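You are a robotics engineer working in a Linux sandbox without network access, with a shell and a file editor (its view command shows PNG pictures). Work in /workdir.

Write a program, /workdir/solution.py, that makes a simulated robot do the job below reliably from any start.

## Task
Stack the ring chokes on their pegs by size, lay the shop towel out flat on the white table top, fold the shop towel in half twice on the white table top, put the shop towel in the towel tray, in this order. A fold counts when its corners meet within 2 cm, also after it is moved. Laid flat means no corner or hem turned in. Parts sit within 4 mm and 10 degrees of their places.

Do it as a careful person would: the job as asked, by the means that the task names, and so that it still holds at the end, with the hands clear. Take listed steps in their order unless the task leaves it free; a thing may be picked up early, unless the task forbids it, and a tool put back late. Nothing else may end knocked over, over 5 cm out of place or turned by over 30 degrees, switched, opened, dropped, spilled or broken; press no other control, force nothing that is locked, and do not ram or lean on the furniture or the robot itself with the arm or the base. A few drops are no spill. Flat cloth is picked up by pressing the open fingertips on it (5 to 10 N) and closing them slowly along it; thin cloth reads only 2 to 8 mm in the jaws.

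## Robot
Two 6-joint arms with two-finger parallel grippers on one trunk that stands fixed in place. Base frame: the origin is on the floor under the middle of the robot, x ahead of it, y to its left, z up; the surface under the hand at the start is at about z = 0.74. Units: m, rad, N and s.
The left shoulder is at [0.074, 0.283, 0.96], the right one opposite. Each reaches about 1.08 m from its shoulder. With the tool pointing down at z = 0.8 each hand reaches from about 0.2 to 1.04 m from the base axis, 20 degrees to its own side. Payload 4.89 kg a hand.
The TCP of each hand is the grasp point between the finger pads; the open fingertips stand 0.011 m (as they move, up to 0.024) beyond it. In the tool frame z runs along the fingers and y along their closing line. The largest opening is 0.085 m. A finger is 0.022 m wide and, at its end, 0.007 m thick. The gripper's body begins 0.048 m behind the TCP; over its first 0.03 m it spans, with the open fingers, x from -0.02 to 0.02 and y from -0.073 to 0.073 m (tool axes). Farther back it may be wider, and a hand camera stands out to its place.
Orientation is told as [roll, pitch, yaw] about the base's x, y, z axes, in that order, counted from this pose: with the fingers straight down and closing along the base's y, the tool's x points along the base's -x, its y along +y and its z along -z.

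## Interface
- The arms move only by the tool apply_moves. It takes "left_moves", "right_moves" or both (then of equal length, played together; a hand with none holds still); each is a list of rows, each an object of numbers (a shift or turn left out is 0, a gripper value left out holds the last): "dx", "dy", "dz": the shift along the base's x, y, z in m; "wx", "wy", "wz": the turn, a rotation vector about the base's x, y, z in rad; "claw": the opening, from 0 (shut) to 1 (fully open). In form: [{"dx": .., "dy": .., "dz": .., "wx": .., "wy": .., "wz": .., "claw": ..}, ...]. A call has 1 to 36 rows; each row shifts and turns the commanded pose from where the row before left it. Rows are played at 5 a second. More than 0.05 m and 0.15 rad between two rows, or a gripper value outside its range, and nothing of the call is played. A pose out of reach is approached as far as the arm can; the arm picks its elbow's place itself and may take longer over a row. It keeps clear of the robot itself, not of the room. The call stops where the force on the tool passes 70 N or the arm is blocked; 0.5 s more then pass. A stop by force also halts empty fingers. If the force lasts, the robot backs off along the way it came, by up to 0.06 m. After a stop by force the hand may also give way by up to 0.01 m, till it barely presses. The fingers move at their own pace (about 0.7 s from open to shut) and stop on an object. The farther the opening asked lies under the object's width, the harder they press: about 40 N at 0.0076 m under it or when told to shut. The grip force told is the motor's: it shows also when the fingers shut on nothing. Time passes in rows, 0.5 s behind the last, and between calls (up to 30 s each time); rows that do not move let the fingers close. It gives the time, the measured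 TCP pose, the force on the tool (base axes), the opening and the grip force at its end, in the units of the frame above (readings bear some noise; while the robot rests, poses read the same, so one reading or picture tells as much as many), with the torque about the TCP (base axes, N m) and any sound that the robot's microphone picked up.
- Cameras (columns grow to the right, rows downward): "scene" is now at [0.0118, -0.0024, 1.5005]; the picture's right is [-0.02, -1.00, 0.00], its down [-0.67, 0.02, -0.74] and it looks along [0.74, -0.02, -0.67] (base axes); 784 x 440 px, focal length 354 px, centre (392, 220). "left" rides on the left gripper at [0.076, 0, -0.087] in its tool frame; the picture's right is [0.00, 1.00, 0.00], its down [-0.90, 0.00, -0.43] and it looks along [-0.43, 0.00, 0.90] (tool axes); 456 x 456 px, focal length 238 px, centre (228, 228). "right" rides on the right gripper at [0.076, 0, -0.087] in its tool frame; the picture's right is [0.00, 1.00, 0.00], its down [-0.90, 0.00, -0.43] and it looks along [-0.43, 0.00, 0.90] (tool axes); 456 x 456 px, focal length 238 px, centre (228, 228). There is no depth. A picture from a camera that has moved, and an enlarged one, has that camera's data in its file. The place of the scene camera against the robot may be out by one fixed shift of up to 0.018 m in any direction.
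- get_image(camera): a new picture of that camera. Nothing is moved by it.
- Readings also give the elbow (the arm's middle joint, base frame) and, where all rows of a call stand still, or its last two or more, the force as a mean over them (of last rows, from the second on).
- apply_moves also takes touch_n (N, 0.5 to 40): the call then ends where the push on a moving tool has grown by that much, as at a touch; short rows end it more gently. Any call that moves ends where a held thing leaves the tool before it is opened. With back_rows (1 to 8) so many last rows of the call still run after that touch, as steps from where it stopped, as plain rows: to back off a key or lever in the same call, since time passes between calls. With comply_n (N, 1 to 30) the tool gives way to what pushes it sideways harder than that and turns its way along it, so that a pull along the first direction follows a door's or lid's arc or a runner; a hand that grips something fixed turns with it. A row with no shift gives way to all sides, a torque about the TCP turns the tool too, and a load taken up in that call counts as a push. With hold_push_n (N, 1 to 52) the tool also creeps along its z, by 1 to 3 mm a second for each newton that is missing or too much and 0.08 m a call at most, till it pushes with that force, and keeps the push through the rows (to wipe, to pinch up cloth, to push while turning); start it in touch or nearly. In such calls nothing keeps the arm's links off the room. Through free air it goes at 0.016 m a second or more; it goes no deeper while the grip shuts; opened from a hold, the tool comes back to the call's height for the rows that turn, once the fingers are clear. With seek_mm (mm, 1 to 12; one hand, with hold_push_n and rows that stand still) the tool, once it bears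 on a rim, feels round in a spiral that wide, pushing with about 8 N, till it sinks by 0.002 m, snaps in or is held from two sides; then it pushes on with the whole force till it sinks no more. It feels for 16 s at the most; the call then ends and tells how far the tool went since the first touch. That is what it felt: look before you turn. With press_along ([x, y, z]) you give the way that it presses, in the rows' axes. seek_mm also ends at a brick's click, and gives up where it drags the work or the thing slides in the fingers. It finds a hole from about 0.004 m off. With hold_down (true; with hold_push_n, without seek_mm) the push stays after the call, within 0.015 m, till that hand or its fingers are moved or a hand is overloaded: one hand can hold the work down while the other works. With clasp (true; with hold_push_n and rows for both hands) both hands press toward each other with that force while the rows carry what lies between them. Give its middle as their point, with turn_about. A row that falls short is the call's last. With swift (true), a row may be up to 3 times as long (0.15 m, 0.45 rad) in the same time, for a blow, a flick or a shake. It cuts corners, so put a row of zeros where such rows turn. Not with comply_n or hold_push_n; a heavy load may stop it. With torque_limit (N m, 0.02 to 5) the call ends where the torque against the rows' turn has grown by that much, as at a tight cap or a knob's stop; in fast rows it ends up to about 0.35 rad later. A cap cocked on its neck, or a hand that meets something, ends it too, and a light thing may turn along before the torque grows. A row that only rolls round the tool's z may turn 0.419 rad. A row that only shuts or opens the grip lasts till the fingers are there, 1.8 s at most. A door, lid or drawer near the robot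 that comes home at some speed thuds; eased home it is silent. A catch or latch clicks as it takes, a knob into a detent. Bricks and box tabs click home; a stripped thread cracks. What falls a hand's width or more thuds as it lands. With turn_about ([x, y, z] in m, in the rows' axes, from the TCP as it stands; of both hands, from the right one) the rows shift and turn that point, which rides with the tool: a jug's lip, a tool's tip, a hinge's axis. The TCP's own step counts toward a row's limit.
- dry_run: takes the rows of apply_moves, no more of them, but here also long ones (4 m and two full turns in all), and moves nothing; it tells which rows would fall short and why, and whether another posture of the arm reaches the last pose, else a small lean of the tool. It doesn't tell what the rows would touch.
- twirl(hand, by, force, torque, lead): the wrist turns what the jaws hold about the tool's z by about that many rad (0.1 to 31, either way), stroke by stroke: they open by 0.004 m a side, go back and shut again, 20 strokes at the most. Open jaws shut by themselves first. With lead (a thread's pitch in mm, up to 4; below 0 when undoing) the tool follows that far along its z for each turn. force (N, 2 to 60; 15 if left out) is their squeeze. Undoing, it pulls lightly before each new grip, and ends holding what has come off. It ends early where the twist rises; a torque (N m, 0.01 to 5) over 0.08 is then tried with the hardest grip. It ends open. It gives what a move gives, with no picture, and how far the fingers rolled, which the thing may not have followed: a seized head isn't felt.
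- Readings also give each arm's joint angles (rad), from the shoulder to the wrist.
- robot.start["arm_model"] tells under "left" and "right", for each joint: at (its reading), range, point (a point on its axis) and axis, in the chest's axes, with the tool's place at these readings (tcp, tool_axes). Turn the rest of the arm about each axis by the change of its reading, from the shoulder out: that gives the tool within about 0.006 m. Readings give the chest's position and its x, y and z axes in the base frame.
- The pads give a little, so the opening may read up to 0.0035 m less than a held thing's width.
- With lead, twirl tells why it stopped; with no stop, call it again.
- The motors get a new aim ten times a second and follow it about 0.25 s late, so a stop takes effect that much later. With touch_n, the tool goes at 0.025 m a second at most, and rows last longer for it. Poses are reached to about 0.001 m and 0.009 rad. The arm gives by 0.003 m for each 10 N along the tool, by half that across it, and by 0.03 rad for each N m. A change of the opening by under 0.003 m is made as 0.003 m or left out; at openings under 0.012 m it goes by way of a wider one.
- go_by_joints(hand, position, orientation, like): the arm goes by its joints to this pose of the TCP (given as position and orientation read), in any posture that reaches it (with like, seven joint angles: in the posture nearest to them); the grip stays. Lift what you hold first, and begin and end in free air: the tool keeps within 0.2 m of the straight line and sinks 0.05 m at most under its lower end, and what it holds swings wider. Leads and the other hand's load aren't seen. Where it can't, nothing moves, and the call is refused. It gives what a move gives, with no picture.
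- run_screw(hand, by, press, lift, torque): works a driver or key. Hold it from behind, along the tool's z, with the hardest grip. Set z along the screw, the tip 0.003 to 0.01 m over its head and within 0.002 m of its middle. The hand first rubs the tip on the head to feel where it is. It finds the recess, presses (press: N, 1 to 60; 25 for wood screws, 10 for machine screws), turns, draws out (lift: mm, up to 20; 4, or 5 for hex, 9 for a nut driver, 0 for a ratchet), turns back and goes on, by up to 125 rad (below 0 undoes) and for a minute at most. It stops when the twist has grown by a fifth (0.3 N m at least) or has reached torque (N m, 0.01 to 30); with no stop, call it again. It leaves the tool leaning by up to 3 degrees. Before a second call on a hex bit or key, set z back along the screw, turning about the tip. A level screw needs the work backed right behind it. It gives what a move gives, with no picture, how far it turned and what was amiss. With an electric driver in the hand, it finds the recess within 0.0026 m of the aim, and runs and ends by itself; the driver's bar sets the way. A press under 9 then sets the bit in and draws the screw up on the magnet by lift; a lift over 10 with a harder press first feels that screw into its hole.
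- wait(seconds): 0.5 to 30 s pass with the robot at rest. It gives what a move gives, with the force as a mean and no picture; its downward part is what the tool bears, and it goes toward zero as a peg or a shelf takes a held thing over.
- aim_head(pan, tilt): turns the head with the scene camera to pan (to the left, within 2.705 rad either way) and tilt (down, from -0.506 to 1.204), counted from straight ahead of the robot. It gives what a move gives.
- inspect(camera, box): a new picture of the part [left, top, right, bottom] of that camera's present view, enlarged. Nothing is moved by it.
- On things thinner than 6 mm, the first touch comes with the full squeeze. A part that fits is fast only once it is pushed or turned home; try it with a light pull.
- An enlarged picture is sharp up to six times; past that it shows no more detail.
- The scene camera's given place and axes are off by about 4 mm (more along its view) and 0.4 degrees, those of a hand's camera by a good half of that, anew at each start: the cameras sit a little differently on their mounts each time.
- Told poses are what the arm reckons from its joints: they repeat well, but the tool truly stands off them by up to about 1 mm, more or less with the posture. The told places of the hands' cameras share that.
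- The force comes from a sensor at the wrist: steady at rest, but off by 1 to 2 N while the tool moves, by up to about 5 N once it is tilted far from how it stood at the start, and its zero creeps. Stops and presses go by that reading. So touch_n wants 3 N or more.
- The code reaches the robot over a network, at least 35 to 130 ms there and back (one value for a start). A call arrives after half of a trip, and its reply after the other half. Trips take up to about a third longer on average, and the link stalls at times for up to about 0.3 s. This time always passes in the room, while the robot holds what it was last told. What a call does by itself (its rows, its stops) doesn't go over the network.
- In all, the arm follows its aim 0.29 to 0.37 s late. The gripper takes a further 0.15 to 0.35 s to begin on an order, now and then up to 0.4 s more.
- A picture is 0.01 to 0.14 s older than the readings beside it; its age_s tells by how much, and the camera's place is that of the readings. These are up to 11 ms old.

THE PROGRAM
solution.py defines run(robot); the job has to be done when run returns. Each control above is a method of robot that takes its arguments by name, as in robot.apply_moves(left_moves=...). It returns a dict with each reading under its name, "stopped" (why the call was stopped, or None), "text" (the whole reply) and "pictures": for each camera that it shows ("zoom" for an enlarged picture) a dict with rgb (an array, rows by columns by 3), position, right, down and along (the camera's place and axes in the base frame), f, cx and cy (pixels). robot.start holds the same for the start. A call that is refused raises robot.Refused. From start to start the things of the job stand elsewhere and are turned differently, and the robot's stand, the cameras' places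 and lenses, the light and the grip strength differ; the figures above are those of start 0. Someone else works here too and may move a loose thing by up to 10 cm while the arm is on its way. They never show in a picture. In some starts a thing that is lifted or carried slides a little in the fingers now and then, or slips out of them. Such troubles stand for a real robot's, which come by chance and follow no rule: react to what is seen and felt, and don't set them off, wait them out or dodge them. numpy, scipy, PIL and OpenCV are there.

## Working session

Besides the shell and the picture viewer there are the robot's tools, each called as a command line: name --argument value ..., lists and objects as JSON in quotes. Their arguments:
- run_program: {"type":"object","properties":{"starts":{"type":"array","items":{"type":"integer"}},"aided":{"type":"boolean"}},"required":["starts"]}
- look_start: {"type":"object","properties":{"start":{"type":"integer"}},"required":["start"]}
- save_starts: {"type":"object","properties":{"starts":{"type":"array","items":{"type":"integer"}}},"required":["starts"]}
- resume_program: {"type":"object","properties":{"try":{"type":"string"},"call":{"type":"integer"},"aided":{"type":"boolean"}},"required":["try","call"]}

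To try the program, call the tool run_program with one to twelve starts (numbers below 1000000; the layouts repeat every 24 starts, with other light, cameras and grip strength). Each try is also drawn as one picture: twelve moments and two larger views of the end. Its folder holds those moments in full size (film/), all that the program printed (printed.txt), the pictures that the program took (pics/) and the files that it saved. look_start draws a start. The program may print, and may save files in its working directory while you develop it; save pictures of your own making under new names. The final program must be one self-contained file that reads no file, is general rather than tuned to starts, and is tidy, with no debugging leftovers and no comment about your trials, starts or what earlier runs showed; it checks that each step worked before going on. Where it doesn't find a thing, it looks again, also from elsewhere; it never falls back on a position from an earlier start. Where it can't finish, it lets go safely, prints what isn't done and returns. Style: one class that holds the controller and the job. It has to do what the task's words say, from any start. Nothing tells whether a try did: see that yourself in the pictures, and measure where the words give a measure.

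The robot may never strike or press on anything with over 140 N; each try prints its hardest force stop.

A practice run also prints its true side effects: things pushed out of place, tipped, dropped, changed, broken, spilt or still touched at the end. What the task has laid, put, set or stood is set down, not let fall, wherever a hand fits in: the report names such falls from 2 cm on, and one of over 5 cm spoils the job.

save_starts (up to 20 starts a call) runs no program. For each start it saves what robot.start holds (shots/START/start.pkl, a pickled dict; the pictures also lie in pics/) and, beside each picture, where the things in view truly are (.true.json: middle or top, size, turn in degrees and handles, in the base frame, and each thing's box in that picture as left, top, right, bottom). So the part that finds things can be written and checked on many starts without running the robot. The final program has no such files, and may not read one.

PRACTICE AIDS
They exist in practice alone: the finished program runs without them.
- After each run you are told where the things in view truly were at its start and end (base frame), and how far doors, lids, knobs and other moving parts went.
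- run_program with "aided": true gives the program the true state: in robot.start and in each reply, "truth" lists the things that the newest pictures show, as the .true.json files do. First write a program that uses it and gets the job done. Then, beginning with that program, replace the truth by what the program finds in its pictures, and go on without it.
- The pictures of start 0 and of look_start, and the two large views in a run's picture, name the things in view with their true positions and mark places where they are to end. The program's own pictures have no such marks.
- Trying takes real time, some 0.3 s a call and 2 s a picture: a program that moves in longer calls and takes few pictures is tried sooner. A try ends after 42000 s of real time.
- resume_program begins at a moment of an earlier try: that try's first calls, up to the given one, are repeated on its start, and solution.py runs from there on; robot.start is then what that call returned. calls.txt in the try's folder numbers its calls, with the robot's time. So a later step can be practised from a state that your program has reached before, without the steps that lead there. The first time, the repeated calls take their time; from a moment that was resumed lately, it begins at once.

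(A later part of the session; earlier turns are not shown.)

```bash
cd /workdir; cat dev/p_towel.py
```

```text
    # ---------------------------------------------------------------- seeing the towel

    @staticmethod
    def towel_in(view):
        """The towel in a top view, with its corners: near left, near right, far right, far left."""
        mask = cloth_mask(view)
        if not mask.any():
            return None
        outline = outline_of(view, mask)
        box = cv2.boxPoints(cv2.minAreaRect(outline.astype(np.float32)))
        angle = (bearing(box[1] - box[0]) + np.pi / 4) % (np.pi / 2) - np.pi / 4
        indices = [int((outline @ heading(angle + np.pi * (3 + 2 * k) / 4)).argmax()) for k in range(4)]
        corners = outline[indices]
        return SimpleNamespace(view=view, mask=mask, outline=outline, indices=indices, corners=corners,
                               sides=np.linalg.norm(np.roll(corners, -1, axis=0) - corners, axis=1),
                               area=mask.sum() * view.cell ** 2, middle=view.xy[mask].mean(axis=0))

    def see_towel(self, layers=1):
        """Look at the towel where it last lay; look over the whole table if it isn't all there."""
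        for _ in range(3):
            if self.towel_spot is not None:
                pic = self.look_around("scene", self.towel_spot, 0.31)
                towel = self.towel_in(top_view(pic, self.towel_spot, 0.31, self.table_z + LAYER * min(layers, 3), 0.001))
                if towel and np.abs(towel.outline - self.towel_spot).max() < 0.3:
                    self.towel_spot = towel.middle
                    return towel
            middle, half = self.table.mean(axis=0), np.ptp(self.table, axis=0) / 2 + 0.05
            towel = self.towel_in(top_view(self.look_around("scene", middle, half), middle, half, self.table_z, 0.002))
            self.towel_spot = (towel.outline.min(axis=0) + towel.outline.max(axis=0)) / 2 if towel else None
        raise RuntimeError("the shop towel was not found")

    @staticmethod
    def shape_errors(towel, length, width):
        """How far an outline is from a rectangle: in its sides, at its corners and along its hems."""
        hull = cv2.convexHull(towel.outline.astype(np.float32))
        return SimpleNamespace(
            sides=towel.sides - (width, length, width, length), area=towel.area / (length * width),
            tips=np.array([missing_tip(towel.outline, index) for index in towel.indices]),
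            dent=max(cv2.pointPolygonTest(hull, tuple(map(float, point)), True) for point in towel.outline[::5]))

    def lies_flat(self, towel):
        errors = self.shape_errors(towel, TOWEL_LENGTH, TOWEL_WIDTH)
        print("  shape", np.round(errors.sides * 1000), round(errors.area, 3), np.round(errors.tips * 1000), round(errors.dent * 1000), self.vs_towel(towel))  # DEV
        return (-0.014 < errors.sides.min() and errors.sides.max() < 0.025 and errors.area > 0.97
                and errors.tips.max() < 0.01 and errors.dent < 0.025)

    def lies_folded(self, towel, length, width):
        errors = self.shape_errors(towel, length, width)
        print("  folded", np.round(errors.sides * 1000), round(errors.area, 3), np.round(errors.tips * 1000), round(errors.dent * 1000), self.state([]), self.vs_towel())  # DEV
        return -0.03 < errors.sides.min() and errors.sides.max() < 0.05 and 0.9 < errors.area < 1.35

    def see_tray(self):
        """The tray's middle, the way of its long side and its half sizes."""
        middle, half = self.table.mean(axis=0), np.ptp(self.table, axis=0) / 2
        for _ in range(2):
            pic = self.look_around("scene", middle, half)
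            foot, rim = (self.table_view(pic, middle, half, self.table_z + height, 0.002) for height in (0, TRAY_HEIGHT))
            parts = blobs(morph(is_blue(foot.colours) & is_blue(rim.colours), cv2.MORPH_CLOSE, 3), 500)
            if parts:
                box = cv2.boxPoints(cv2.minAreaRect(rim.xy[np.any(parts, axis=0)].astype(np.float32))).astype(float)
                short, long = sorted((box[1] - box[0], box[2] - box[1]), key=np.linalg.norm)
                return SimpleNamespace(middle=box.mean(axis=0), along=unit(long) * np.sign(long[0]), corners=box,
                                       half=np.array([np.linalg.norm(long), np.linalg.norm(short)]) / 2)
            self.face_table()
        raise RuntimeError("the towel tray was not found")

    def see_workplace(self):
        """Find the tray and the table's near edge in front of the free room beside it."""
        self.park()
        self.tray = self.see_tray()
        middle, half = np.array([self.table[0, 0], self.lane(0.2)]), np.array([0.03, 0.3])
        view = top_view(self.look_around("scene", middle, half), middle, half, self.table_z, 0.0005)
        yellow = np.nanmedian(view.colours[..., 1], axis=1)
        self.edge = view.xy[np.flatnonzero(yellow > yellow.max() / 2)[-1], 0, 0] + view.cell / 2

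    def feel_edge(self):
        """Touch the table's edge with a lower finger, beside the tray, where no cloth hangs."""
        y = self.tray.corners[:, 1].max()
        self.travel({"right": self.hem_pose("right", (self.edge - 0.012, y), -0.01)}, opening=HEM_OPENING, height=0.06)
        if not self.move({"right": [self.shifted("right", (0.025, 0, 0))]}, step=0.002, touch_n=3):
            raise RuntimeError("the table's edge was not felt where it was seen")
        self.felt_edge = self.pose("right")[0] - self.hem_pose("right", (0, y), 0)[0] - PAD_GIVE
        print("  felt", round(self.felt_edge, 4), round(self.edge, 4), self.force("right"))  # DEV
        self.move({"right": [self.shifted("right", (-0.01, 0, 0))]}, rest=0)
        self.park()

    def lane(self, half_width):
        """Where, across the table, both hands best work on something so wide, clear of the peg board."""
        return min(0.0, self.board.middle[1] - self.board.half[1] - half_width - 0.035)

    # ---------------------------------------------------------------- sliding cloth

    def reaching(self, hand, pose, direction=None):
        reached = self.within_reach(hand, pose, direction)
        if reached is None:
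            raise RuntimeError(f"{np.round(pose[:3], 2)} is out of the {hand} hand's reach")
        return reached

    def drag(self, spots, pivot, stages):
        """Press fingertips on the towel and slide it so that a pivot passes (place, turn) stages.

        Two hands press with shut fingers; one hand alone spreads its fingers, to steer the cloth.
        The fingertips never pass the table's edge, where they would sink and catch on it.
        """
        opening = 0 if len(spots) > 1 else FULL_OPENING
        places, turns = np.array([pivot] + [place for place, _ in stages]), [0] + [turn for _, turn in stages]
        rows = np.maximum(np.linalg.norm(np.diff(places, axis=0), axis=1) / 0.015, np.abs(np.diff(turns)) / 0.07)
        marks = np.r_[0, np.cumsum(np.ceil(rows + 1e-6))]
        steps = np.transpose([np.interp(np.arange(marks[-1] + 1), marks, part) for part in (*places.T, turns)])
        paths, bound = {}, (self.edge + 0.01 + opening / 2, -np.inf)
        for hand, spot in spots.items():
            yaw, lean = -SIDE[hand] * np.pi / 2 * (not opening) - turns[-1] / 2, (0, 0)
            tips = [(np.r_[np.maximum(step[:2] + turned(spot - pivot, step[2]), bound), self.table_z + 0.005], yaw + step[2])
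                    for step in steps]
            for tip in tips:
                lean = self.reaching(hand, pose_at(*tip, lean))[4:]
            paths[hand] = np.array([pose_at(*tip, lean, tip_length(max(opening, 0.013))) for tip in tips])
        self.park([hand for hand in HANDS if hand not in spots])
        self.travel({hand: self.reaching(hand, path[0] + (0, 0, 0.03, 0, 0, 0)) for hand, path in paths.items()},
                    opening=opening, height=0.07)
        self.follow({hand: path[:1] for hand, path in paths.items()}, step=0.01, rest=0)
        press = dict(hold_push_n=5, press_along=DOWN)
        self.play({hand: [{}] * 6 for hand in spots}, **press)
        print("  press", self.state(spots), [round(self.force(h)[2], 1) for h in spots])  # DEV
        for hand, path in paths.items():
            path[:, 2] = self.pose(hand)[2]
        self.follow(paths, rest=2, **press)
        print("  slid", self.state(spots), self.now["stopped"])  # DEV
        self.follow({hand: [self.reaching(hand, self.shifted(hand, (0, 0, 0.03)))] for hand in spots}, step=0.015, rest=0)
        self.park()

    def inside(self, towel, depth):
        """The points of the towel that lie on the table and at least so far within its outline."""
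        depths = ndimage.distance_transform_edt(towel.mask) * towel.view.cell
        depths[towel.view.xy[..., 0] < self.edge + 0.012] = 0
        return towel.view.xy[depths > min(depth, depths.max() / 2)]

    @staticmethod
    def facing(towel, side):
        """The turn that brings a side (0 near, 1 right, 2 far, 3 left) round to face the robot."""
        way = towel.corners[side] - towel.corners[(side + 1) % 4]
        return (np.pi / 2 - bearing(way) + np.pi + 0.8) % (2 * np.pi) - np.pi - 0.8

    def turn_towel(self, towel, side, depth):
        """Turn the towel's right (1) or left (3) side to the robot, with the hands pressed on opposite corners."""
        middle, turn = towel.corners.mean(axis=0), self.facing(towel, side)
        free = np.array([self.tray.corners[:, 1].max(), self.board.middle[1] - self.board.half[1]])
        radius = np.linalg.norm(towel.outline - middle, axis=1).max()
        room = np.array([self.edge + radius + 0.015, max(self.lane(radius - 0.025), free.mean())])
        after = np.array([turned(corner - middle, turn) for corner in towel.corners])
        goal = (self.edge - after[:, 0].min() + 0.015, self.lane(after[:, 1].max()) - 0.015)
        inner = self.inside(towel, depth)
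        inner = inner[np.linalg.norm(inner - middle, axis=1) < np.ptp(free) / 2 - 0.035]
        corners = towel.corners[[0, 2] if side == 1 else [3, 1]]
        spots = {hand: nearest(inner, corner) for hand, corner in zip(HANDS, corners)}
        self.drag(spots, middle, [(room, 0), (room, 0.6 * turn), (goal, turn)])

    def draw_back(self, towel):
        """Pull an overhanging towel back on the table by its far side; pushed, cloth would only buckle."""
        inner = self.inside(towel, 0.025)
        spots = {hand: nearest(inner, np.minimum(corner, (self.edge + 0.38, np.inf)))
                 for hand, corner in zip(HANDS, towel.corners[:1:-1])}
        shift = np.clip(self.edge + 0.015 - towel.outline[:, 0].min(), 0.015, 0.08)
        print("  draw back", round(shift, 3))  # DEV
        self.drag(spots, towel.middle, [(towel.middle + shift * AHEAD, 0)])

    def hem_spots(self, towel, layers):
        """Where the left and the right hand take the near hem.

        One crease stands up, so that its end seems farther; of two, the lower one ends short of the upper.
        """
        hem = np.roll(towel.outline, -towel.indices[0], axis=0)[:(towel.indices[1] - towel.indices[0]) % len(towel.outline)]
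        way = unit(towel.corners[1] - towel.corners[0])
        spots = np.array([hem[np.argsort(np.abs(hem @ way - mark))[:12]].mean(axis=0)
                          for mark in towel.corners[:2] @ way + (MARGIN, -MARGIN)])
        spots[1 - self.hem_end, 0] -= 0.005 * (layers == 2)
        spots[self.hem_end, 0] += 0.004 * (layers == 4)
        return spots

    def bring_hem_over(self, layers, overhang):
        """Tow the towel by its near corners till they stand out past the table's edge.

        A corner that curls up or droops is hard to place, so each further attempt is given more leeway.
        """
        goal = self.edge - overhang
        for leeway in (0, 0, 0.002, 0.004, 0.006, 0.008, 0.01, 0.012, 0.014):
            towel = self.see_towel(layers)
            ends = self.hem_spots(towel, layers)
            print("  ends", np.round(np.ravel(ends) * 1000), self.vs_towel())  # DEV
            if ends[:, 0].min() < goal - 0.012 - leeway:
                self.draw_back(towel)
                continue
            if ends[:, 0].max() < goal + 0.006 + leeway:
                return towel
            inward = -left_of(unit(ends[0] - ends[1]))
            inner = self.inside(towel, 0.016)
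            inner = inner[(inner - ends[0]) @ inward > overhang + 0.014]
            spots = {hand: nearest(inner, end + 0.035 * inward) for hand, end in zip(HANDS, ends)}
            middle, lane = ends.mean(axis=0), self.lane(gap(*ends) / 2 + MARGIN)
            y = np.clip(middle[1], lane - 0.03, lane) if layers == 1 and middle[0] > self.edge else middle[1]
            xs = np.minimum(ends[:, 0], goal + leeway / 2)
            self.drag(spots, middle, [((xs.mean(), y), -bearing(inward) - (xs[0] - xs[1]) / gap(*ends))])
        raise RuntimeError("the shop towel could not be slid to the table's edge")

    # ---------------------------------------------------------------- holding cloth

    def holds_cloth(self):
        return all(0.0003 < self.opening(hand) < 0.02 for hand in HANDS)

    def hem_pose(self, hand, spot, height):
        """The open hand, leaned to take a hem, with its lower fingertip at some height over a spot."""
        middle = np.r_[spot, self.table_z + height] + HEM_OPENING / 2 * np.array([np.cos(HEM_LEAN), 0, np.sin(HEM_LEAN)])
        return pose_at(middle, -SIDE[hand] * np.pi / 2, (HEM_LEAN, 0), tip_length(HEM_OPENING))

    def shut_from_above(self):
        """Shut the leaned jaws while the lower fingertips keep their places."""
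        rows, goals = {}, {}
        for hand in HANDS:
            before = self.opening(hand)
            shift = (-before / 2 * np.array([np.cos(HEM_LEAN), 0, np.sin(HEM_LEAN)])
                     - finger_axis(self.pose(hand)) * (TIP - tip_length(before)))
            goals[hand] = [self.shifted(hand, shift)]
            rows[hand] = [dict(zip(ROW_KEYS, map(float, shift / 6)), claw=float(width / FULL_OPENING))
                          for width in np.linspace(before, 0, 7)[1:]]
        if self.play(rows):
            self.move(goals, step=0.01)
        self.grip(HANDS, 0)

    def take_hem(self, layers, reading=None):
        """Slide the near hem over the table's edge, lift it on the lower fingers and shut the upper ones on it.

        A hand that reads too much has caught a bunched corner or a crease, and tries again farther in.
        """
        def poses(*marks):
            return {hand: [self.hem_pose(hand, (self.felt_edge + x, y), height) for x, height in marks]
                    for hand, y in zip(HANDS, self.hem_spots(towel, layers)[:, 1] + insets)}

        (thinnest, thickest), overhang, insets = reading or HEM_READING[layers], OVERHANG[layers], np.zeros(2)
        for _ in range(5):
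            towel = self.bring_hem_over(layers, overhang)
            self.travel({hand: path[0] for hand, path in poses((-0.04, -0.03)).items()}, opening=HEM_OPENING, height=0.06)
            if not self.move(poses((-0.005, -0.03), (-0.004, 0.005), (-0.002, 0.006)), step=0.008):
                self.shut_from_above()
                self.peek("take")  # DEV
                if all(thinnest < self.opening(hand) < thickest for hand in HANDS):
                    return towel
            overhang += 0.003 if min(map(self.opening, HANDS)) <= thinnest else -0.002
            insets -= [0.008 * SIDE[hand] * (thickest < self.opening(hand) < 0.02) for hand in HANDS]
            self.grip(HANDS, HEM_OPENING / 2)
            self.move({hand: [self.shifted(hand, (-0.04, 0, 0.01))] for hand in HANDS}, step=0.01, rest=0)
            self.park()
            self.draw_back(self.see_towel(layers))
            thinnest, thickest = 0.9 * thinnest, 1.2 * thickest
        raise RuntimeError("the shop towel could not be taken by its hem")

    def lead(self, paths, step=0.03, rest=1):
        """Lead the fingertips through (spot, height, lean) marks; tells whether both hands still hold the cloth."""
        poses = {}
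        for hand, marks in paths.items():
            yaw = -SIDE[hand] * np.pi / 2
            poses[hand] = np.array([self.reaching(hand, pose_at(np.r_[spot, self.table_z + height], yaw, (lean, 0)), AHEAD)
                                    for spot, height, lean in marks])
            poses[hand][:, 2] += FINGER * np.sin(poses[hand][:, 4])
        if self.follow(poses, step=step, rest=rest):
            raise RuntimeError("a hand was stopped while it carried the shop towel")
        return self.holds_cloth()

    def let_go(self, way=1):
        """Open the jaws away from the robot or towards it, so that the hem tips over that way."""
        opened, clear = {}, {}
        for hand in HANDS:
            pose, tip = self.pose(hand), self.tip(hand)
            tip = tip + HEM_OPENING / 2 * np.array([way * np.cos(pose[4]), 0, np.sin(pose[4])])
            opened[hand] = [self.reaching(hand, pose_at(tip, pose[3], pose[4:]), AHEAD)]
            clear[hand] = [self.reaching(hand, opened[hand][0] + (way * 0.005, 0, 0.05, 0, 0, 0), AHEAD)]
        self.move(opened, step=0.0025, opening=HEM_OPENING, gradually=True)
        self.follow(clear, step=0.012, opening=HEM_OPENING, rest=0)
        self.park()

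    # ---------------------------------------------------------------- laying the towel flat

    def span(self):
        return gap(self.tip("left")[:2], self.tip("right")[:2])

    @staticmethod
    def abreast(marks, y, span):
        """The paths of two hands that hold a hem across the table, from (x, height, lean) marks."""
        return {hand: [((x, y + side * span / 2), height, lean) for x, height, lean in marks] for hand, side in SIDE.items()}

    def raise_hem(self, slack):
        """Lift the held hem off the table's edge and bring the fingers upright."""
        marks = [(self.edge + 0.005, 0.025, 0.8), (self.edge + 0.03, 0.08, 0)]
        return self.lead(self.abreast(marks, (self.tip("left") + self.tip("right"))[1] / 2, self.span() - slack))

    def lay_back(self):
        """Lower a hem that one hand has lost, where it was taken."""
        print("  lay back", self.state(HANDS))  # DEV
        self.lead({hand: [((self.edge + 0.035, self.tip(hand)[1]), HOVER, 0.4)] for hand in HANDS})
        self.let_go(-1)

    def draw_taut(self):
        """Part the hands till the hem between them is just taut; tells whether both still hold it."""
        def pull():
            self.play({hand: [{}] * 3 for hand in HANDS})
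            return (self.force("right") - self.force("left")) @ across / 2

        def part(distance, **options):
            self.move({hand: [self.shifted(hand, side * distance / 2 * across)] for hand, side in SIDE.items()},
                      step=0.0025, rest=0, **options)

        across = np.r_[unit((self.tip("left") - self.tip("right"))[:2]), 0]
        slack = np.clip(pull(), -1, 1)
        for _ in range(6):
            part(TOWEL_LENGTH + 0.02 - self.span(), touch_n=3)
            tension = pull() - slack
            print("  taut", round(self.span(), 4), round(tension, 1), round(slack, 1))  # DEV
            if tension > 1.2 or not self.holds_cloth() or self.span() > TOWEL_LENGTH + 0.015:
                break
        part(-np.clip(0.006 * np.log(max(tension, 1.5) / 1.5), 0, 0.02))
        return self.holds_cloth()

    def spread_towel(self):
        """Hang the towel from its two near corners and trail it onto the table, away from the robot."""
        self.take_hem(1, reading=(0.0003, 0.02))
        if not (self.raise_hem(0.005) and self.draw_taut()):
            return self.lay_back()
        span, y = self.span(), self.lane(self.span() / 2 + MARGIN)
        drop = (TOWEL_LENGTH if span < TOWEL_WIDTH else TOWEL_WIDTH) - BITE
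        start, end = self.edge - 0.05, self.edge + drop + (0.004 if span < TOWEL_WIDTH else 0.04)
        self.lead(self.abreast([(self.edge + 0.04, drop + 0.04, 0), (start, drop + 0.04, 0)], y, span), step=0.04, rest=3)
        marks = [(start + part * drop, max(height * drop + 0.012, HOVER), 0) for part, height in TRAIL]
        self.lead(self.abreast(marks + [(end, HOVER, 0)], y, span))
        self.peek("laid")  # DEV
        self.let_go()

    def lay_flat(self):
        """Spread and turn the towel till it is seen to lie flat on the top, its long sides pointing away."""
        for _ in range(14):
            towel = self.see_towel()
            across, along = towel.sides[::2].mean(), towel.sides[1::2].mean()
            drawn_out = (towel.area > 0.8 * TOWEL_LENGTH * TOWEL_WIDTH and towel.outline[:, 0].min() > self.edge - 0.03
                         and along > (TOWEL_WIDTH if across > along else TOWEL_LENGTH) - 0.02)
            if self.lies_flat(towel):
                if towel.outline[:, 0].min() > self.edge + 0.002:
                    return
                self.draw_back(towel)
            elif drawn_out and (across > along or across < TOWEL_WIDTH - 0.015):
                self.turn_towel(towel, 1, 0.025)
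            else:
                self.spread_towel()
        raise RuntimeError("the shop towel could not be spread")

    # ---------------------------------------------------------------- folding

    def fold_ends(self, towel, layers, starts):
        """Where the hands let go of the near hem, so that it lands on the far one.

        The second fold is led along the first crease, which runs truer than the stacked hems;
        these droop over the table's edge and then seem to stand out farther than they do.
        Where the long hems bow, the crease needs another length of the way than the corners.
        """
        corners, hem = towel.corners, self.hem_spots(towel, layers) + (self.felt_edge - self.edge, 0)
        if layers == 1:
            way = unit(unit(corners[3] - corners[1]) + unit(corners[2] - corners[0]))
            middle = hem.mean(axis=0) @ way + (towel.sides[1::2].mean() + TOWEL_LENGTH) / 4
            short, aside = LAST_PULL, 0
        else:
            onward = 1 - 2 * self.hem_end
            way = direction(stretch(towel.outline, towel.indices[1 - self.hem_end], 0.04 * onward, 0.31 * onward))
            near = max(hem[self.hem_end] @ way, starts[self.hem_end] @ way - BITE - 0.004)
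            middle = (near + corners[3 - self.hem_end] @ way) / 2
            short = np.roll((-0.75 * self.bow, 2.3 * self.bow - 0.0075), self.hem_end)
            aside = onward * self.bow / 2
        return starts + np.outer(2 * (middle - starts @ way) - SPRING[layers] - short, way) + aside * left_of(way)

    def ways_to_go(self, flat, towel):
        """How much farther each hand has to draw the held hem, till a stripe lies as far from the far hem as from it.

        The towel's skew leaves its two sides a little apart in this; only what exceeds that is evened out.
        """
        view = top_view(self.look_around("scene", towel.middle, 0.31), towel.middle, 0.31, self.table_z + 2 * LAYER, 0.001)
        ways = []
        for line, (near, far) in zip(side_lines(flat.corners), side_lines(towel.corners)):
            from_hem = stripe_at(flat.view, *line, 0.3 * TOWEL_LENGTH)
            if np.isfinite(from_hem):
                ways.append(stripe_at(view, far, near, from_hem + LAST_PULL) - from_hem - 0.004)
        print("  to go", np.round(np.array(ways) * 1000, 1), self.vs_towel())  # DEV
        if len(ways) < 2 or not np.ptp(ways) < 0.03:
            return np.full(2, LAST_PULL)
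        return np.clip(ways - np.clip(ways - np.mean(ways), -0.003, 0.003), 0, 0.035)

    def fold(self, layers, flat=None):
        """Lay the near corners on the far ones, or back again if a hand loses its corner on the way."""
        towel = self.take_hem(layers)
        starts = np.array([self.tip(hand)[:2] for hand in HANDS])
        ends = self.fold_ends(towel, layers, starts)
        span, low = gap(*starts) + 0.004, HOVER + LAYER * layers
        starts, ends = (pair.mean(axis=0) + np.outer((0.5, -0.5), span * unit(pair[0] - pair[1])) for pair in (starts, ends))
        print("  plan", np.round(np.r_[ends.ravel(), towel.corners.ravel(), self.felt_edge - self.edge] * 1000))  # DEV
        paths = {hand: [(start + part * (end - start), max(rise * gap(start, end) / 2 + 0.012, low), lean)
                        for part, rise, lean in ARCH]
                 for hand, start, end in zip(HANDS, starts, ends)}
        if not self.lead(paths):
            self.lead({hand: marks[:0:-1] for hand, marks in paths.items()})
            return self.lay_back()
        if flat:
            ends += np.outer(self.ways_to_go(flat, towel), unit((ends - starts).sum(axis=0)))
            self.lead({hand: [(end, low, 0)] for hand, end in zip(HANDS, ends)}, step=0.008)
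        self.peek("over", True)  # DEV
        self.let_go()

    def fold_once(self):
        """Fold the flat towel. It is a little skew, so one side of its upper half falls short of the lower."""
        flat = self.see_towel()
        self.hem_end = int(gap(*flat.corners[::2]) > gap(*flat.corners[1::2]))
        waist = np.mean([stretch(flat.outline, flat.indices[k], 0.215, 0.245) for k in (1, 3)], axis=(0, 1))
        self.bow = np.clip((waist - flat.corners.mean(axis=0))[1] * (1 - 2 * self.hem_end), -0.01, 0.01)
        print("  bow", self.hem_end, round(self.bow * 1000, 1))  # DEV
        self.fold(1, flat)
        return self.lies_folded(self.see_towel(2), TOWEL_LENGTH / 2, TOWEL_WIDTH)

    def fold_again(self):
        """Turn the side that falls short to the robot and fold it across; the inner layer gains as it is folded."""
        self.turn_towel(self.see_towel(2), 3 - 2 * self.hem_end, 0.035)
        for _ in range(3):
            if not self.lies_folded(self.see_towel(2), TOWEL_WIDTH, TOWEL_LENGTH / 2):
                break
            self.fold(2)
        return self.lies_folded(self.see_towel(4), TOWEL_WIDTH / 2, TOWEL_LENGTH / 2)

    # ---------------------------------------------------------------- filling the tray

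    def slide_tray(self, y):
        """Push the tray across the table, with the right hand's spread fingers, till its middle is at y."""
        for _ in range(4):
            tray = self.see_tray()
            shift = y - tray.middle[1]
            print("  tray", np.round(np.r_[tray.middle, tray.half, bearing(tray.along)] * 1000), self.vs_tray())  # DEV
            if abs(shift) < 0.015:
                return tray
            way = np.sign(shift) * left_of(tray.along)
            touch = tray.middle - way * (tray.half[1] + 0.011)
            start, end, clear = (pose_at(np.r_[spot, self.table_z + 0.018], bearing(left_of(tray.along)), beyond=tip_length(FULL_OPENING))
                                 for spot in (touch - 0.015 * way, touch + (0, shift), touch + (0, shift) - 0.01 * way))
            self.travel({"right": start + (0, 0, 0.03, 0, 0, 0)}, opening=FULL_OPENING, height=0.07)
            self.move({"right": [start, end, clear]}, step=0.012, rest=0)
            self.park()
        raise RuntimeError("the towel tray could not be slid to its place")

    def trail_into(self, tray):
        """Take the folded towel by its open side and trail it into the tray, towards the robot."""
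        packet = self.take_hem(4)
        y, span = (self.tip("left") + self.tip("right"))[1] / 2, self.span() + 0.003
        drop, far = TOWEL_WIDTH / 2 - BITE - 0.005, tray.middle[0] + tray.half[0] - 0.035
        if not (self.raise_hem(-0.003) and self.lead(self.abreast([(self.edge + 0.1, drop + 0.075, 0)], y, span), rest=0)):
            self.lead(self.abreast([(self.edge + 0.03 + drop, drop, 0)], y, span))
            return self.lay_back()
        y += tray.middle[1] - (packet.outline[:, 1].min() + packet.outline[:, 1].max()) / 2
        self.lead(self.abreast([(far, drop + 0.07, 0.3)], y, span), step=0.02, rest=4)
        self.peek("hang")  # DEV
        marks = [(far - part * drop, max(height * drop + 0.002, HOVER), 0.3 + 0.45 * part) for part, height in TRAIL]
        self.lead(self.abreast(marks + [(far - drop - 0.02, HOVER, 0.75)], y, span), step=0.012)
        self.peek("in", True)  # DEV
        self.let_go(-1)

    def lies_in_tray(self):
        packet, tray = self.see_towel(4), self.see_tray()
        spots = (packet.outline - tray.middle) @ np.transpose([tray.along, left_of(tray.along)])
        print("  within", np.round((np.abs(spots).max(axis=0) - tray.half) * 1000))  # DEV
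        return (np.abs(spots) < tray.half + 0.015).all()

    def put_in_tray(self):
        """Both hands don't reach the tray where it stands, so it is slid near, filled and slid back."""
        self.tray = self.see_tray()
        try:
            for open_side in (2, 0, 0):
                packet = self.see_towel(4)
                if not self.lies_folded(packet, TOWEL_WIDTH / 2, TOWEL_LENGTH / 2):
                    break
                middle, turn = packet.corners.mean(axis=0), self.facing(packet, open_side)
                goal = np.array([self.edge + 0.11, self.lane(0) + 0.07])
                self.drag({"right": middle}, middle, [(middle, turn), (goal, turn)])
                self.trail_into(self.slide_tray(goal[1] - TOWEL_LENGTH / 4 - 0.04 - self.tray.half[1]))
                if self.lies_in_tray():
                    return self.lies_folded(self.see_towel(4), TOWEL_WIDTH / 2, TOWEL_LENGTH / 2)
            return False
        finally:
            self.release()
            self.slide_tray(self.tray.middle[1])
```

```bash
cd /workdir; cat dev/p_head.py; cat dev/g6.py; cat dev/v37.py; cat dev/mk.sh
```

```text
"""Stack the ring chokes on their pegs, lay the shop towel flat, fold it twice, put it in the tray.

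A pose is (x, y, z, yaw, lean_x, lean_y): the TCP, the turn about the vertical, and the lean of
the fingers away from straight down, as a horizontal vector whose length is the angle.
Pictures are read by colour relative to the white table top, which cancels shadows and casts.
"""
from types import SimpleNamespace

import cv2
import numpy as np
from scipy import ndimage, optimize
from scipy.spatial.transform import Rotation

STEPS = ("stack the ring chokes", "lay the shop towel flat", "fold it twice", "put it in the towel tray")
HANDS = ("left", "right")
ROW_KEYS = ("dx", "dy", "dz", "wx", "wy", "wz")
SIDE = {"left": 1, "right": -1}
PARK = {"left": (0.50, 0.42, 1.02), "right": (0.46, -0.55, 1.02)}
DOWN = [0, 0, -1]
AHEAD = np.array([1.0, 0.0])
FULL_OPENING = 0.085
TIP = 0.024                                    # shut fingertips beyond the TCP
FINGER = 0.007                                 # a fingertip's thickness
PAD_GIVE = 0.0013                              # how far the hand goes on before a light touch is felt
TABLE_HEIGHT = 0.74                            # first guess; it is measured by touch
BOARD_THICKNESS = 0.018
CHOKE_NAMES = ("small", "medium", "large")
CHOKE_RADIUS = (0.0173, 0.0222, 0.0274)
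CHOKE_HEIGHT = (0.013, 0.016, 0.018)
TOWEL_LENGTH, TOWEL_WIDTH = 0.459, 0.351
LAYER = 0.002                                  # the cloth's thickness as it lies
TRAY_HEIGHT = 0.035
# Where the left hand looks at the chokes from: (shift from their middle, height, yaw).
CALIBRATION_VIEWS = (((0, 0.12), 0.18, -1.5), ((0, -0.2), 0.24, -1.5), ((-0.1, -0.22), 0.24, 0), ((-0.06, 0.2), 0.2, 0),
                     ((0, 0.12), 0.18, 1.5), ((0, -0.15), 0.24, 1.5), ((0, 0), 0.12, 1.5))
# By the number of layers: how far a hem is slid past the table's edge, and what it reads in the jaws.
OVERHANG = {1: 0.020, 2: 0.023, 4: 0.026}
HEM_READING = {1: (0.0003, 0.0028), 2: (0.0018, 0.0045), 4: (0.0028, 0.009)}
BITE = 0.018                                   # cloth between the pads
HOVER = 0.021                                  # the fingertips' height as they let go of a hem
SPRING = {1: 0.0085, 2: 0.0125}                # how far the cloth then springs on as it straightens
LAST_PULL = 0.012                              # the first fold stops so far short; the rest is led by sight
MARGIN = 0.020                                 # along a hem, from the corner to the pads' middle
HEM_LEAN = 0.95
HEM_OPENING = 0.05
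# Trailing hanging cloth onto a surface: (part of the way, part of the height).
TRAIL = ((0.015, 1.01), (0.14, 0.93), (0.26, 0.85), (0.57, 0.56), (0.86, 0.2), (0.965, 0.045), (1, 0))
# Carrying a hem over a fold: (part of the way, height over the fold's radius, lean). It comes down
# early and ends with a pull, for slack cloth would land wherever its slack takes it.
ARCH = ((0.01, 0.03, 0.9), (0.23, 0.51, 0.45), (0.445, 0.865, 0), (0.585, 0.735, 0), (0.725, 0.49, 0),
        (0.865, 0.185, 0), (0.93, 0, 0), (0.965, 0, 0), (1, 0, 0))


def unit(v):
    return np.asarray(v, float) / np.linalg.norm(v)


def heading(angle):
    return np.array([np.cos(angle), np.sin(angle)])


def bearing(v):
    return np.arctan2(v[1], v[0])


def left_of(v):
    return np.array([-v[1], v[0]])


def turned(v, angle):
    return np.cos(angle) * np.asarray(v) + np.sin(angle) * left_of(v)


def gap(a, b):
    return float(np.linalg.norm(np.subtract(a, b)))


def nearest(points, point):
    return points[np.linalg.norm(points - point, axis=1).argmin()]


def disc(radius):
    size = 2 * int(round(radius)) + 1
    return cv2.getStructuringElement(cv2.MORPH_ELLIPSE, (size, size))


def morph(mask, operation, radius):
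    return cv2.morphologyEx(mask.astype(np.uint8), operation, disc(radius)) > 0


def blobs(mask, least=1):
    """The connected parts of a mask with at least so many cells, largest first."""
    labels, _ = ndimage.label(mask)
    sizes = np.bincount(labels.ravel())[1:]
    return [labels == i + 1 for i in np.argsort(-sizes) if sizes[i] >= least]


def turn_of(pose):
    return Rotation.from_rotvec([pose[5], -pose[4], 0]) * Rotation.from_rotvec([0, 0, pose[3]])


def finger_axis(pose):
    return turn_of(pose).apply([0, 0, -1])


def tip_length(opening):
    """How far the fingertips stand beyond the TCP at an opening."""
    return TIP - 0.057 + np.sqrt(0.057 ** 2 - (opening / 2 - 0.0065) ** 2)


def pose_at(point, yaw, lean=(0, 0), beyond=TIP):
    """The pose that puts the spot `beyond` the TCP at a point."""
    pose = np.r_[point, yaw, lean].astype(float)
    pose[:3] -= beyond * finger_axis(pose)
    return pose


def project(pic, points):
    local = (np.asarray(points) - pic.position) @ pic.axes.T
    return pic.centre + pic.f * local[..., :2] / np.maximum(local[..., 2:], 1e-3)


def rays(pic, pixels):
    local = (np.asarray(pixels, float) - pic.centre) / pic.f
    return local @ pic.axes[:2] + pic.axes[2]


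def on_level(pic, pixels, z):
    """Where the rays through some pixels meet the height z."""
    ray = rays(pic, pixels)
    return pic.position + ray * (z - pic.position[2]) / np.minimum(ray[..., 2:], -1e-3)


def read(image, pixels):
    """An image's values at a 2-D array of pixels; NaN outside of it."""
    return cv2.remap(image.astype(np.float32), (pixels - 0.5).astype(np.float32), None,
                     cv2.INTER_LINEAR, borderValue=(np.nan,) * 4)


def top_view(pic, middle, half, z, cell):
    """A picture's colours redrawn on a level grid, whose first index runs along x."""
    counts = np.round(np.broadcast_to(half, 2) / cell).astype(int)
    steps = [np.arange(-n, n + 1) * cell for n in counts]
    xy = np.stack(np.meshgrid(*steps, indexing="ij"), -1) + np.asarray(middle)[:2]
    colours = read(pic.colours, project(pic, np.dstack([xy, np.full(xy.shape[:2], z)])))
    return SimpleNamespace(xy=xy, cell=cell, colours=colours)


def cell_values(view, grid, points):
    """The values of a top view's grid at some points."""
    index = (np.asarray(points)[..., :2] - view.xy[0, 0]) / view.cell
    return ndimage.map_coordinates(grid.astype(float), np.moveaxis(np.atleast_2d(index), -1, 0),
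                                   order=1, mode="nearest")


def is_table(colours, tolerance=0.06):
    return (np.hypot(colours[..., 0], colours[..., 1]) < tolerance) & (colours[..., 2] > -0.95)


def is_copper(colours):
    return (colours[..., 0] > 0.33) & (colours[..., 1] > 0.22)


def is_wood(colours):
    red, yellow = colours[..., 0], colours[..., 1]
    return (yellow > 0.14) & (red > 0.3 * yellow) & (red < 1.05 * yellow) & (red < 0.33)


def is_red(colours):
    return (colours[..., 0] > 0.33) & (colours[..., 1] < 0.3 * colours[..., 0])


def is_blue(colours):
    return (colours[..., 0] < -0.11) & (colours[..., 1] < -0.11)


def cloth_mask(view):
    """The cells of a top view that show the towel: red squares, pale stripes and a pale hem."""
    red, yellow = view.colours[..., 0], view.colours[..., 1]
    squares = morph(is_red(view.colours), cv2.MORPH_OPEN, 0.002 / view.cell)
    parts = blobs(morph(squares, cv2.MORPH_CLOSE, 0.009 / view.cell), 0.004 / view.cell ** 2)
    if not parts:
        return squares & False
    tinted = (red > 0.07) & (yellow < 0.07) & morph(parts[0], cv2.MORPH_DILATE, 0.012 / view.cell)
    cloth = morph(morph(parts[0] | tinted, cv2.MORPH_CLOSE, 0.002 / view.cell), cv2.MORPH_OPEN, 0.002 / view.cell)
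    return ndimage.binary_fill_holes(blobs(cloth)[0])


def outline_of(view, mask):
    """A mask's outline, anticlockwise, as points one millimetre apart."""
    contour = max(cv2.findContours(mask.astype(np.uint8), cv2.RETR_EXTERNAL, cv2.CHAIN_APPROX_NONE)[0], key=len)
    points = ndimage.gaussian_filter1d(view.xy[contour[:, 0, 1], contour[:, 0, 0]], 1, axis=0, mode="wrap")
    if cv2.contourArea(points.astype(np.float32), oriented=True) < 0:
        points = points[::-1]
    points = np.vstack([points, points[0]])
    run = np.r_[0, np.cumsum(np.linalg.norm(np.diff(points, axis=0), axis=1))]
    return np.transpose([np.interp(np.arange(0, run[-1], 0.001), run, part) for part in points.T])


def stretch(outline, index, first, last):
    """The part of an outline from `first` to `last` metres past one of its points."""
    return outline.take(index + np.linspace(first * 1000, last * 1000, 20).round().astype(int), axis=0, mode="wrap")


def direction(points):
    """The way that a run of points takes."""
    way = np.linalg.svd(points - points.mean(axis=0))[2][0]
    return way * np.sign(way @ (points[-1] - points[0]))


def side_lines(corners):
    """The near and far ends of two lines that run a little inside a towel's left and right hem."""
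    inward = 0.035 * unit(corners[1] - corners[0])
    return (corners[0] + inward, corners[3] + inward), (corners[1] - inward, corners[2] - inward)


def stripe_at(view, start, end, guess):
    """How far along a line it crosses the pale stripe nearest to a guess; NaN if none is near."""
    way, run = unit(end - start), guess + np.arange(-0.05, 0.05, 0.001)
    band = start + np.outer(run, way)[:, None] + np.outer(np.linspace(-0.01, 0.01, 11), left_of(way))
    red = cell_values(view, np.nan_to_num(view.colours[..., 0]), band).mean(axis=1)
    stripes = [run[pale].mean() for pale in blobs(red < 0.6 * np.median(red), 3)
               if pale.sum() < 16 and not (pale[0] or pale[-1])]
    return min(stripes, key=lambda stripe: abs(stripe - guess), default=np.nan)


def missing_tip(outline, index):
    """How far a corner falls short of where its two sides would meet."""
    sides = [stretch(outline, index, 0.025 * way, 0.085 * way) for way in (-1, 1)]
    normals = np.array([left_of(direction(side)) for side in sides])
    if abs(np.linalg.det(normals)) < 0.7:
        return np.inf
    tip = np.linalg.solve(normals, [normal @ side.mean(axis=0) for normal, side in zip(normals, sides)])
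    inside = cv2.pointPolygonTest(outline.astype(np.float32), tuple(map(float, tip)), True)
    return max(0.0, -inside)


# fold 2: own-corner errors by variant
import sys,re,glob,numpy as np
from g1 import C,hands,arr
np.set_printoptions(linewidth=220,precision=1,suppress=True)
for run in sys.argv[1:]:
  for f in sorted(glob.glob(f'/workdir/runs/{run}_start*/log.txt'),key=lambda f:int(re.search(r'start(\d+)',f).group(1))):
    L=open(f).read().split('\n'); n=int(re.search(r'start(\d+)',f).group(1))
    I=[i for i,l in enumerate(L) if l.startswith('  plan')]
    if len(I)<2: continue
    i=I[-1]; prev=lambda t:[l for l in L[:i] if l.startswith(t)][-1]; nxt=lambda t:next(l for l in L[i:] if l.startswith(t))
    c0,c2,c3=C(prev('  take')),C(nxt('  over')),C(nxt('  folded'))
    o=np.argsort(c0[:,0]); near=sorted(o[:2],key=lambda k:-c0[k,2]); far=sorted(o[2:],key=lambda k:c0[k,2])
    var=[l for l in L if l.startswith('variant')]; bow=[l for l in L if l.startswith('  bow')]
    O=hands(nxt('  over')); end=[l for l in L if l.startswith('END')]
    e=(c3[near].mean(0)-c3[far].mean(0))[:2]
    print(run,f'{n:3d}',var[0][8:].split(' ',1)[1] if var else '',bow[-1][5:] if bow else '','tipdx',O[0][1][0]-O[1][1][0],'err',e,'rel',(c3[near+far]-c3[far[0]])[:,:2].astype(int).tolist(),re.search(r'maxgap \d+',nxt('  folded')).group(0),re.search(r'maxgap \d+',end[0]).group(0) if end else '')

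STARTS35 = (1, 3, 4, 6, 9, 12, 10, 11, 19, 14, 22, 23)
VARS35 = (0, 0, 0, 0, 0, 0, 1, 1, 1, 2, 2, 2)
def variant(job):
    n = start_no(job); job.P = (0, VARS35[STARTS35.index(n)]); job.forced = False; print('variant', n, job.P)
_lay_flat = Job.lay_flat
def lay_flat(self):
    _lay_flat(self)
    if self.P[1] and not self.forced:
        self.forced = True; print('  forced', self.P[1])
        if self.P[1] == 1: self.spread_towel()
        else: self.turn_towel(self.see_towel(), 1, 0.025)
        _lay_flat(self)
Job.lay_flat = lay_flat
def side_look(self, hand, spot, tip, yaw, lean, tag):
    try:
        self.travel({hand: self.reaching(hand, pose_at(tip, yaw, lean))}, opening=FULL_OPENING)
        pic = self.look_around(hand, spot, 0.04, self.table_z + 0.015); print('  side', tag, self.robot.n, np.round(spot, 3).tolist(), _tw(self))
        cv2.imwrite(f'side_{tag}.png', np.ascontiguousarray(pic.told['rgb'][..., ::-1]))
        pickle.dump({k: getattr(pic, k) for k in ('position', 'axes', 'f', 'centre')} | {'rgb': pic.told['rgb'], 'spot': spot}, open(f'side_{tag}.pkl', 'wb'))
    except Exception as e: print('  side failed', e)
_fold_again = Job.fold_again
def fold_again(self):
    ok = _fold_again(self); h = self.hem_end; c = self.see_towel(4).corners[2 + h] - (0.025, 0); s = 2 * h - 1
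    side_look(self, HANDS[1 - h], c, np.r_[c + (0, s * 0.04), self.table_z + 0.06 + 0.045 * h], -s * np.pi / 2, (0, -s * 0.6), 'fold'); self.park()
    return ok
Job.fold_again = fold_again
_lies_in_tray = Job.lies_in_tray
def lies_in_tray(self):
    ok = _lies_in_tray(self); h = self.hem_end; c = self.see_towel(4).corners[h]; s = 1 - 2 * h
    side_look(self, HANDS[h], c, np.r_[c + (0, s * 0.01), self.table_z + 0.08], -s * np.pi / 2, (0, 0), 'trayside')
    side_look(self, HANDS[h], c, np.r_[c - (0.04, 0), self.table_z + 0.075], 0, (0.55, 0), 'traynear'); self.park()
    return ok
Job.lies_in_tray = lies_in_tray
#!/bin/bash
# mk.sh [extra.py] : dev build with logging ;  mk.sh final : stripped build
cd /workdir/dev
if [ "$1" = final ]; then
  cat p_head.py p_core.py p_rings.py p_towel.py p_main.py | grep -v '# DEV' > ../solution.py
else
  cat p_head.py p_core.py p_rings.py p_towel.py p_main.py p_dev.py "$@" > ../solution.py
fi
cd /tmp && python3 - <<'PY'
import ast, re, importlib.util
src = open('/workdir/solution.py').read()
spec = importlib.util.spec_from_file_location('s', '/workdir/solution.py'); m = importlib.util.module_from_spec(spec); spec.loader.exec_module(m)
attrs = set(re.findall(r'self\.(\w+)\(', src))
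missing = [a for a in attrs if not hasattr(m.Job, a)]
assert not missing, missing
print('built', len(src.split('\n')), 'lines; all', len(attrs), 'called methods exist')
PY
```

```bash
cd /workdir; cd dev; python3 g6.py 035 036 037 | sort -k2,2n; cat g1.py
```

```text
036   0 (0, 0)  0 8.9 tipdx 3.0 err [ 1.  -6.5] rel [[7, -3], [5, -4], [0, 0], [10, 6]] maxgap 12 maxgap 13
035   1 (0, 0)  0 7.9 tipdx -1.0 err [-1.  -6.5] rel [[3, -2], [3, -3], [0, 0], [8, 8]] maxgap 12 maxgap 13
037   1 (0, 0)  0 7.8 tipdx -5.0 err [-1.  -3.5] rel [[2, 4], [2, -1], [0, 0], [6, 10]] maxgap 12 maxgap 12
036   2 (0, 0)  0 7.8 tipdx 2.0 err [-2. -3.] rel [[5, -1], [2, -1], [0, 0], [11, 4]] maxgap 12 maxgap 14
036   3 (0, 0)  0 8.2 tipdx 4.0 err [-2.  -6.5] rel [[4, -2], [2, -3], [0, 0], [10, 8]] maxgap 14 maxgap 15
037   3 (0, 0)  0 7.8 tipdx -5.0 err [-3.   1.5] rel [[0, 8], [1, 9], [0, 0], [7, 14]] maxgap 16 maxgap 13
036   4 (0, 0)  0 7.3 tipdx 1.0 err [ 0.5 -9. ] rel [[5, -2], [3, -8], [0, 0], [7, 8]] maxgap 16 maxgap 17
037   4 (0, 0)  0 8.4 tipdx -1.0 err [ 0.  -1.5] rel [[2, 5], [4, 3], [0, 0], [6, 11]] maxgap 13 maxgap 11
035   5 (0, 0)  0 7.9 tipdx -3.0 err [ 1.  -3.5] rel [[6, 0], [5, -1], [0, 0], [9, 6]] maxgap 11 maxgap 11
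035   6 (0, 0)  0 7.3 tipdx 1.0 err [-1.5 -8. ] rel [[4, -4], [3, -5], [0, 0], [10, 7]] maxgap 14 maxgap 16
037   6 (0, 0)  0 7.6 tipdx 3.0 err [-6.5 -1. ] rel [[-1, 2], [-2, 2], [0, 0], [10, 6]] maxgap 13 maxgap 18
036   7 (0, 0)  0 7.5 tipdx -2.0 err [ 4.5 -6. ] rel [[11, -3], [9, -3], [0, 0], [11, 6]] maxgap 13 maxgap 13
036   8 (0, 1)  1 -8.2 tipdx 24.0 err [-1.  2.] rel [[1, -7], [1, 0], [0, 0], [4, -11]] maxgap 12 maxgap 12
035   9 (0, 0)  0 8.1 tipdx 1.0 err [-0.5 -6. ] rel [[5, -1], [3, -3], [0, 0], [9, 8]] maxgap 13 maxgap 13
037   9 (0, 0)  0 8.5 tipdx 3.0 err [-5.5 -1.5] rel [[1, 0], [-1, 0], [0, 0], [11, 3]] maxgap 12 maxgap 17
036  10 (0, 1)  1 -7.6 tipdx 32.0 err [ 1. -9.] rel [[7, -14], [3, -8], [0, 0], [8, -4]] maxgap 16 maxgap 16
037  10 (0, 1)  1 -8.4 tipdx 27.0 err [ 0.5 -0.5] rel [[5, -7], [3, -2], [0, 0], [7, -8]] maxgap 11 maxgap 9
036  11 (0, 1)  1 -7.8 tipdx 27.0 err [-3.5 -6.5] rel [[0, -14], [-1, -8], [0, 0], [6, -9]] maxgap 14 maxgap 15
037  11 (0, 1)  1 -7.8 tipdx 22.0 err [0. 1.] rel [[4, -6], [2, 1], [0, 0], [6, -7]] maxgap 9 maxgap 13
035  12 (0, 0)  0 7.8 tipdx -2.0 err [-1.5 -5.5] rel [[5, -3], [3, -3], [0, 0], [11, 5]] maxgap 12 maxgap 14
037  12 (0, 0)  0 8.2 tipdx 5.0 err [-4. -2.] rel [[3, 0], [0, 2], [0, 0], [11, 6]] maxgap 13 maxgap 16
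036  13 (0, 1)  1 -9.1 tipdx 25.0 err [-2. -2.] rel [[2, -9], [1, -2], [0, 0], [7, -7]] maxgap 10 maxgap 10
036  14 (0, 2)  1 8.4 tipdx 6.0 err [ 0.  10.5] rel [[5, 11], [-3, -1], [0, 0], [2, -11]] maxgap 22 maxgap 21
037  14 (0, 2)  1 8.2 tipdx 2.0 err [-5.5  4. ] rel [[-3, 1], [-6, -4], [0, 0], [2, -11]] maxgap 13 maxgap 13
036  15 (0, 2)  0 7.4 tipdx -4.0 err [ 5.5 -5. ] rel [[8, 1], [10, 0], [0, 0], [7, 11]] maxgap 13 maxgap 13
035  16 (0, 1)  1 -9.4 tipdx 19.0 err [ 6.  -1.5] rel [[9, -2], [10, -9], [0, 0], [7, -8]] maxgap 13 maxgap 10
035  17 (0, 1)  1 -8.8 tipdx 23.0 err [ 3.5 -0.5] rel [[7, -8], [6, 0], [0, 0], [6, -7]] maxgap 11 maxgap 9
035  18 (0, 1)  1 -9.1 tipdx 28.0 err [-2.  -1.5] rel [[1, -9], [0, -2], [0, 0], [5, -8]] maxgap 9 maxgap 9
035  19 (0, 1)  1 -7.6 tipdx 27.0 err [ 0.5 -7.5] rel [[4, -14], [1, -7], [0, 0], [4, -6]] maxgap 15 maxgap 14
037  19 (0, 1)  1 -7.9 tipdx 24.0 err [3.5 1.5] rel [[8, -5], [5, 2], [0, 0], [6, -6]] maxgap 9 maxgap 9
035  20 (0, 1)  1 -9.1 tipdx 29.0 err [-2.5 -3. ] rel [[0, -4], [0, -12], [0, 0], [5, -10]] maxgap 12 maxgap 15
035  21 (0, 1)  1 -9.0 tipdx 23.0 err [-2.5 -3.5] rel [[1, -11], [0, -5], [0, 0], [6, -9]] maxgap 11 maxgap 12
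036  22 (0, 2)  1 6.4 tipdx 5.0 err [2. 9.] rel [[1, -4], [5, 5], [0, 0], [2, -17]] maxgap 22 maxgap 21
037  22 (0, 2)  1 4.1 tipdx 20.0 err [-0.5  4.5] rel [[6, 0], [-3, -7], [0, 0], [4, -16]] maxgap 16 maxgap 16
035  23 (0, 2)  1 7.3 tipdx 12.0 err [0.  6.5] rel [[3, -2], [5, 1], [0, 0], [8, -14]] maxgap 16 maxgap 16
037  23 (0, 2)  1 -7.2 tipdx 30.0 err [1. 2.] rel [[4, -5], [4, -2], [0, 0], [6, -11]] maxgap 13 maxgap 11
import sys,re,glob,numpy as np
np.set_printoptions(linewidth=220,precision=1,suppress=True)
def C(l): return np.array(eval(l.split()[-1]),float)
def arr(l): return np.array([float(v) for v in re.search(r'\[([^\]]*)\]',l).group(1).split()])
def hands(l): return [(float(w),np.array(eval(p),float)) for w,p in re.findall(r'[lr]:w([\d.]+) (\[[^\]]*\])',l)]
def load(runs):
  R=[]
  for run in runs:
    for f in sorted(glob.glob(f'runs/{run}_start*/log.txt'),key=lambda f:int(re.search(r'start(\d+)',f).group(1))):
      L=open(f).read().split('\n'); n=int(re.search(r'start(\d+)',f).group(1))
      I=[i for i,l in enumerate(L) if l.startswith('  plan')]
      if not I: continue
      i=I[0]; prev=lambda t:[l for l in L[:i] if l.startswith(t)][-1]; nxt=lambda t:next(l for l in L[i:] if l.startswith(t))
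      c0,c1,c2,c3=C(prev('  ends')),C(prev('  take')),C(nxt('  over')),C(nxt('  folded'))
      o=np.argsort(c0[:,0]); near=sorted(o[:2],key=lambda k:-c0[k,1]); far=sorted(o[2:],key=lambda k:-c0[k,1])
      g=[float(l.split()[2]) for l in L if l.startswith('  width')]
      p=arr(L[i]); flat=[l for l in L[:i] if l.startswith('  shape')][-1]
      R.append(dict(run=run,n=n,hem=arr(prev('  ends')).reshape(2,2),near0=c0[near],far0=c0[far],near1=c1[near],far1=c1[far],near2=c2[near],far2=c2[far],near3=c3[near],far3=c3[far],
        take=hands(prev('  take')),over=hands(nxt('  over')),ends=p[:4].reshape(2,2),seen=p[4:12].reshape(4,2),de=p[12] if len(p)>12 else 0,sides=arr(nxt('  folded')),grip=np.median(g),flat=arr(flat),
        lean=[float(v) for v in re.findall(r'lean([\d.]+)',nxt('  over'))]))
  return R
if __name__=='__main__':
  for r in load(sys.argv[1:]):
    T=np.array([h[1] for h in r['take']]); O=np.array([h[1] for h in r['over']])
    b1=np.hypot(*(r['near1']-T)[:,[0,2]].T); b2=np.hypot(*(r['near2']-O)[:,[0,2]].T)
    print(r['run'],f"{r['n']:3d}",f"g{r['grip']:.0f}",'z0',r['near0'][:,2]-741,'hem',r['hem'][:,0],'bite',b1,b2,'w',[h[0] for h in r['over']],'tip-far',O[:,0]-r['far2'][:,0],'land-tip',r['near3'][:,0]-O[:,0],'err',(r['near3']-r['far3'])[:,0],(r['near3']-r['far3'])[:,1].mean(),'seenfar',r['seen'][[3,2],0]-r['far2'][:,0])
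```

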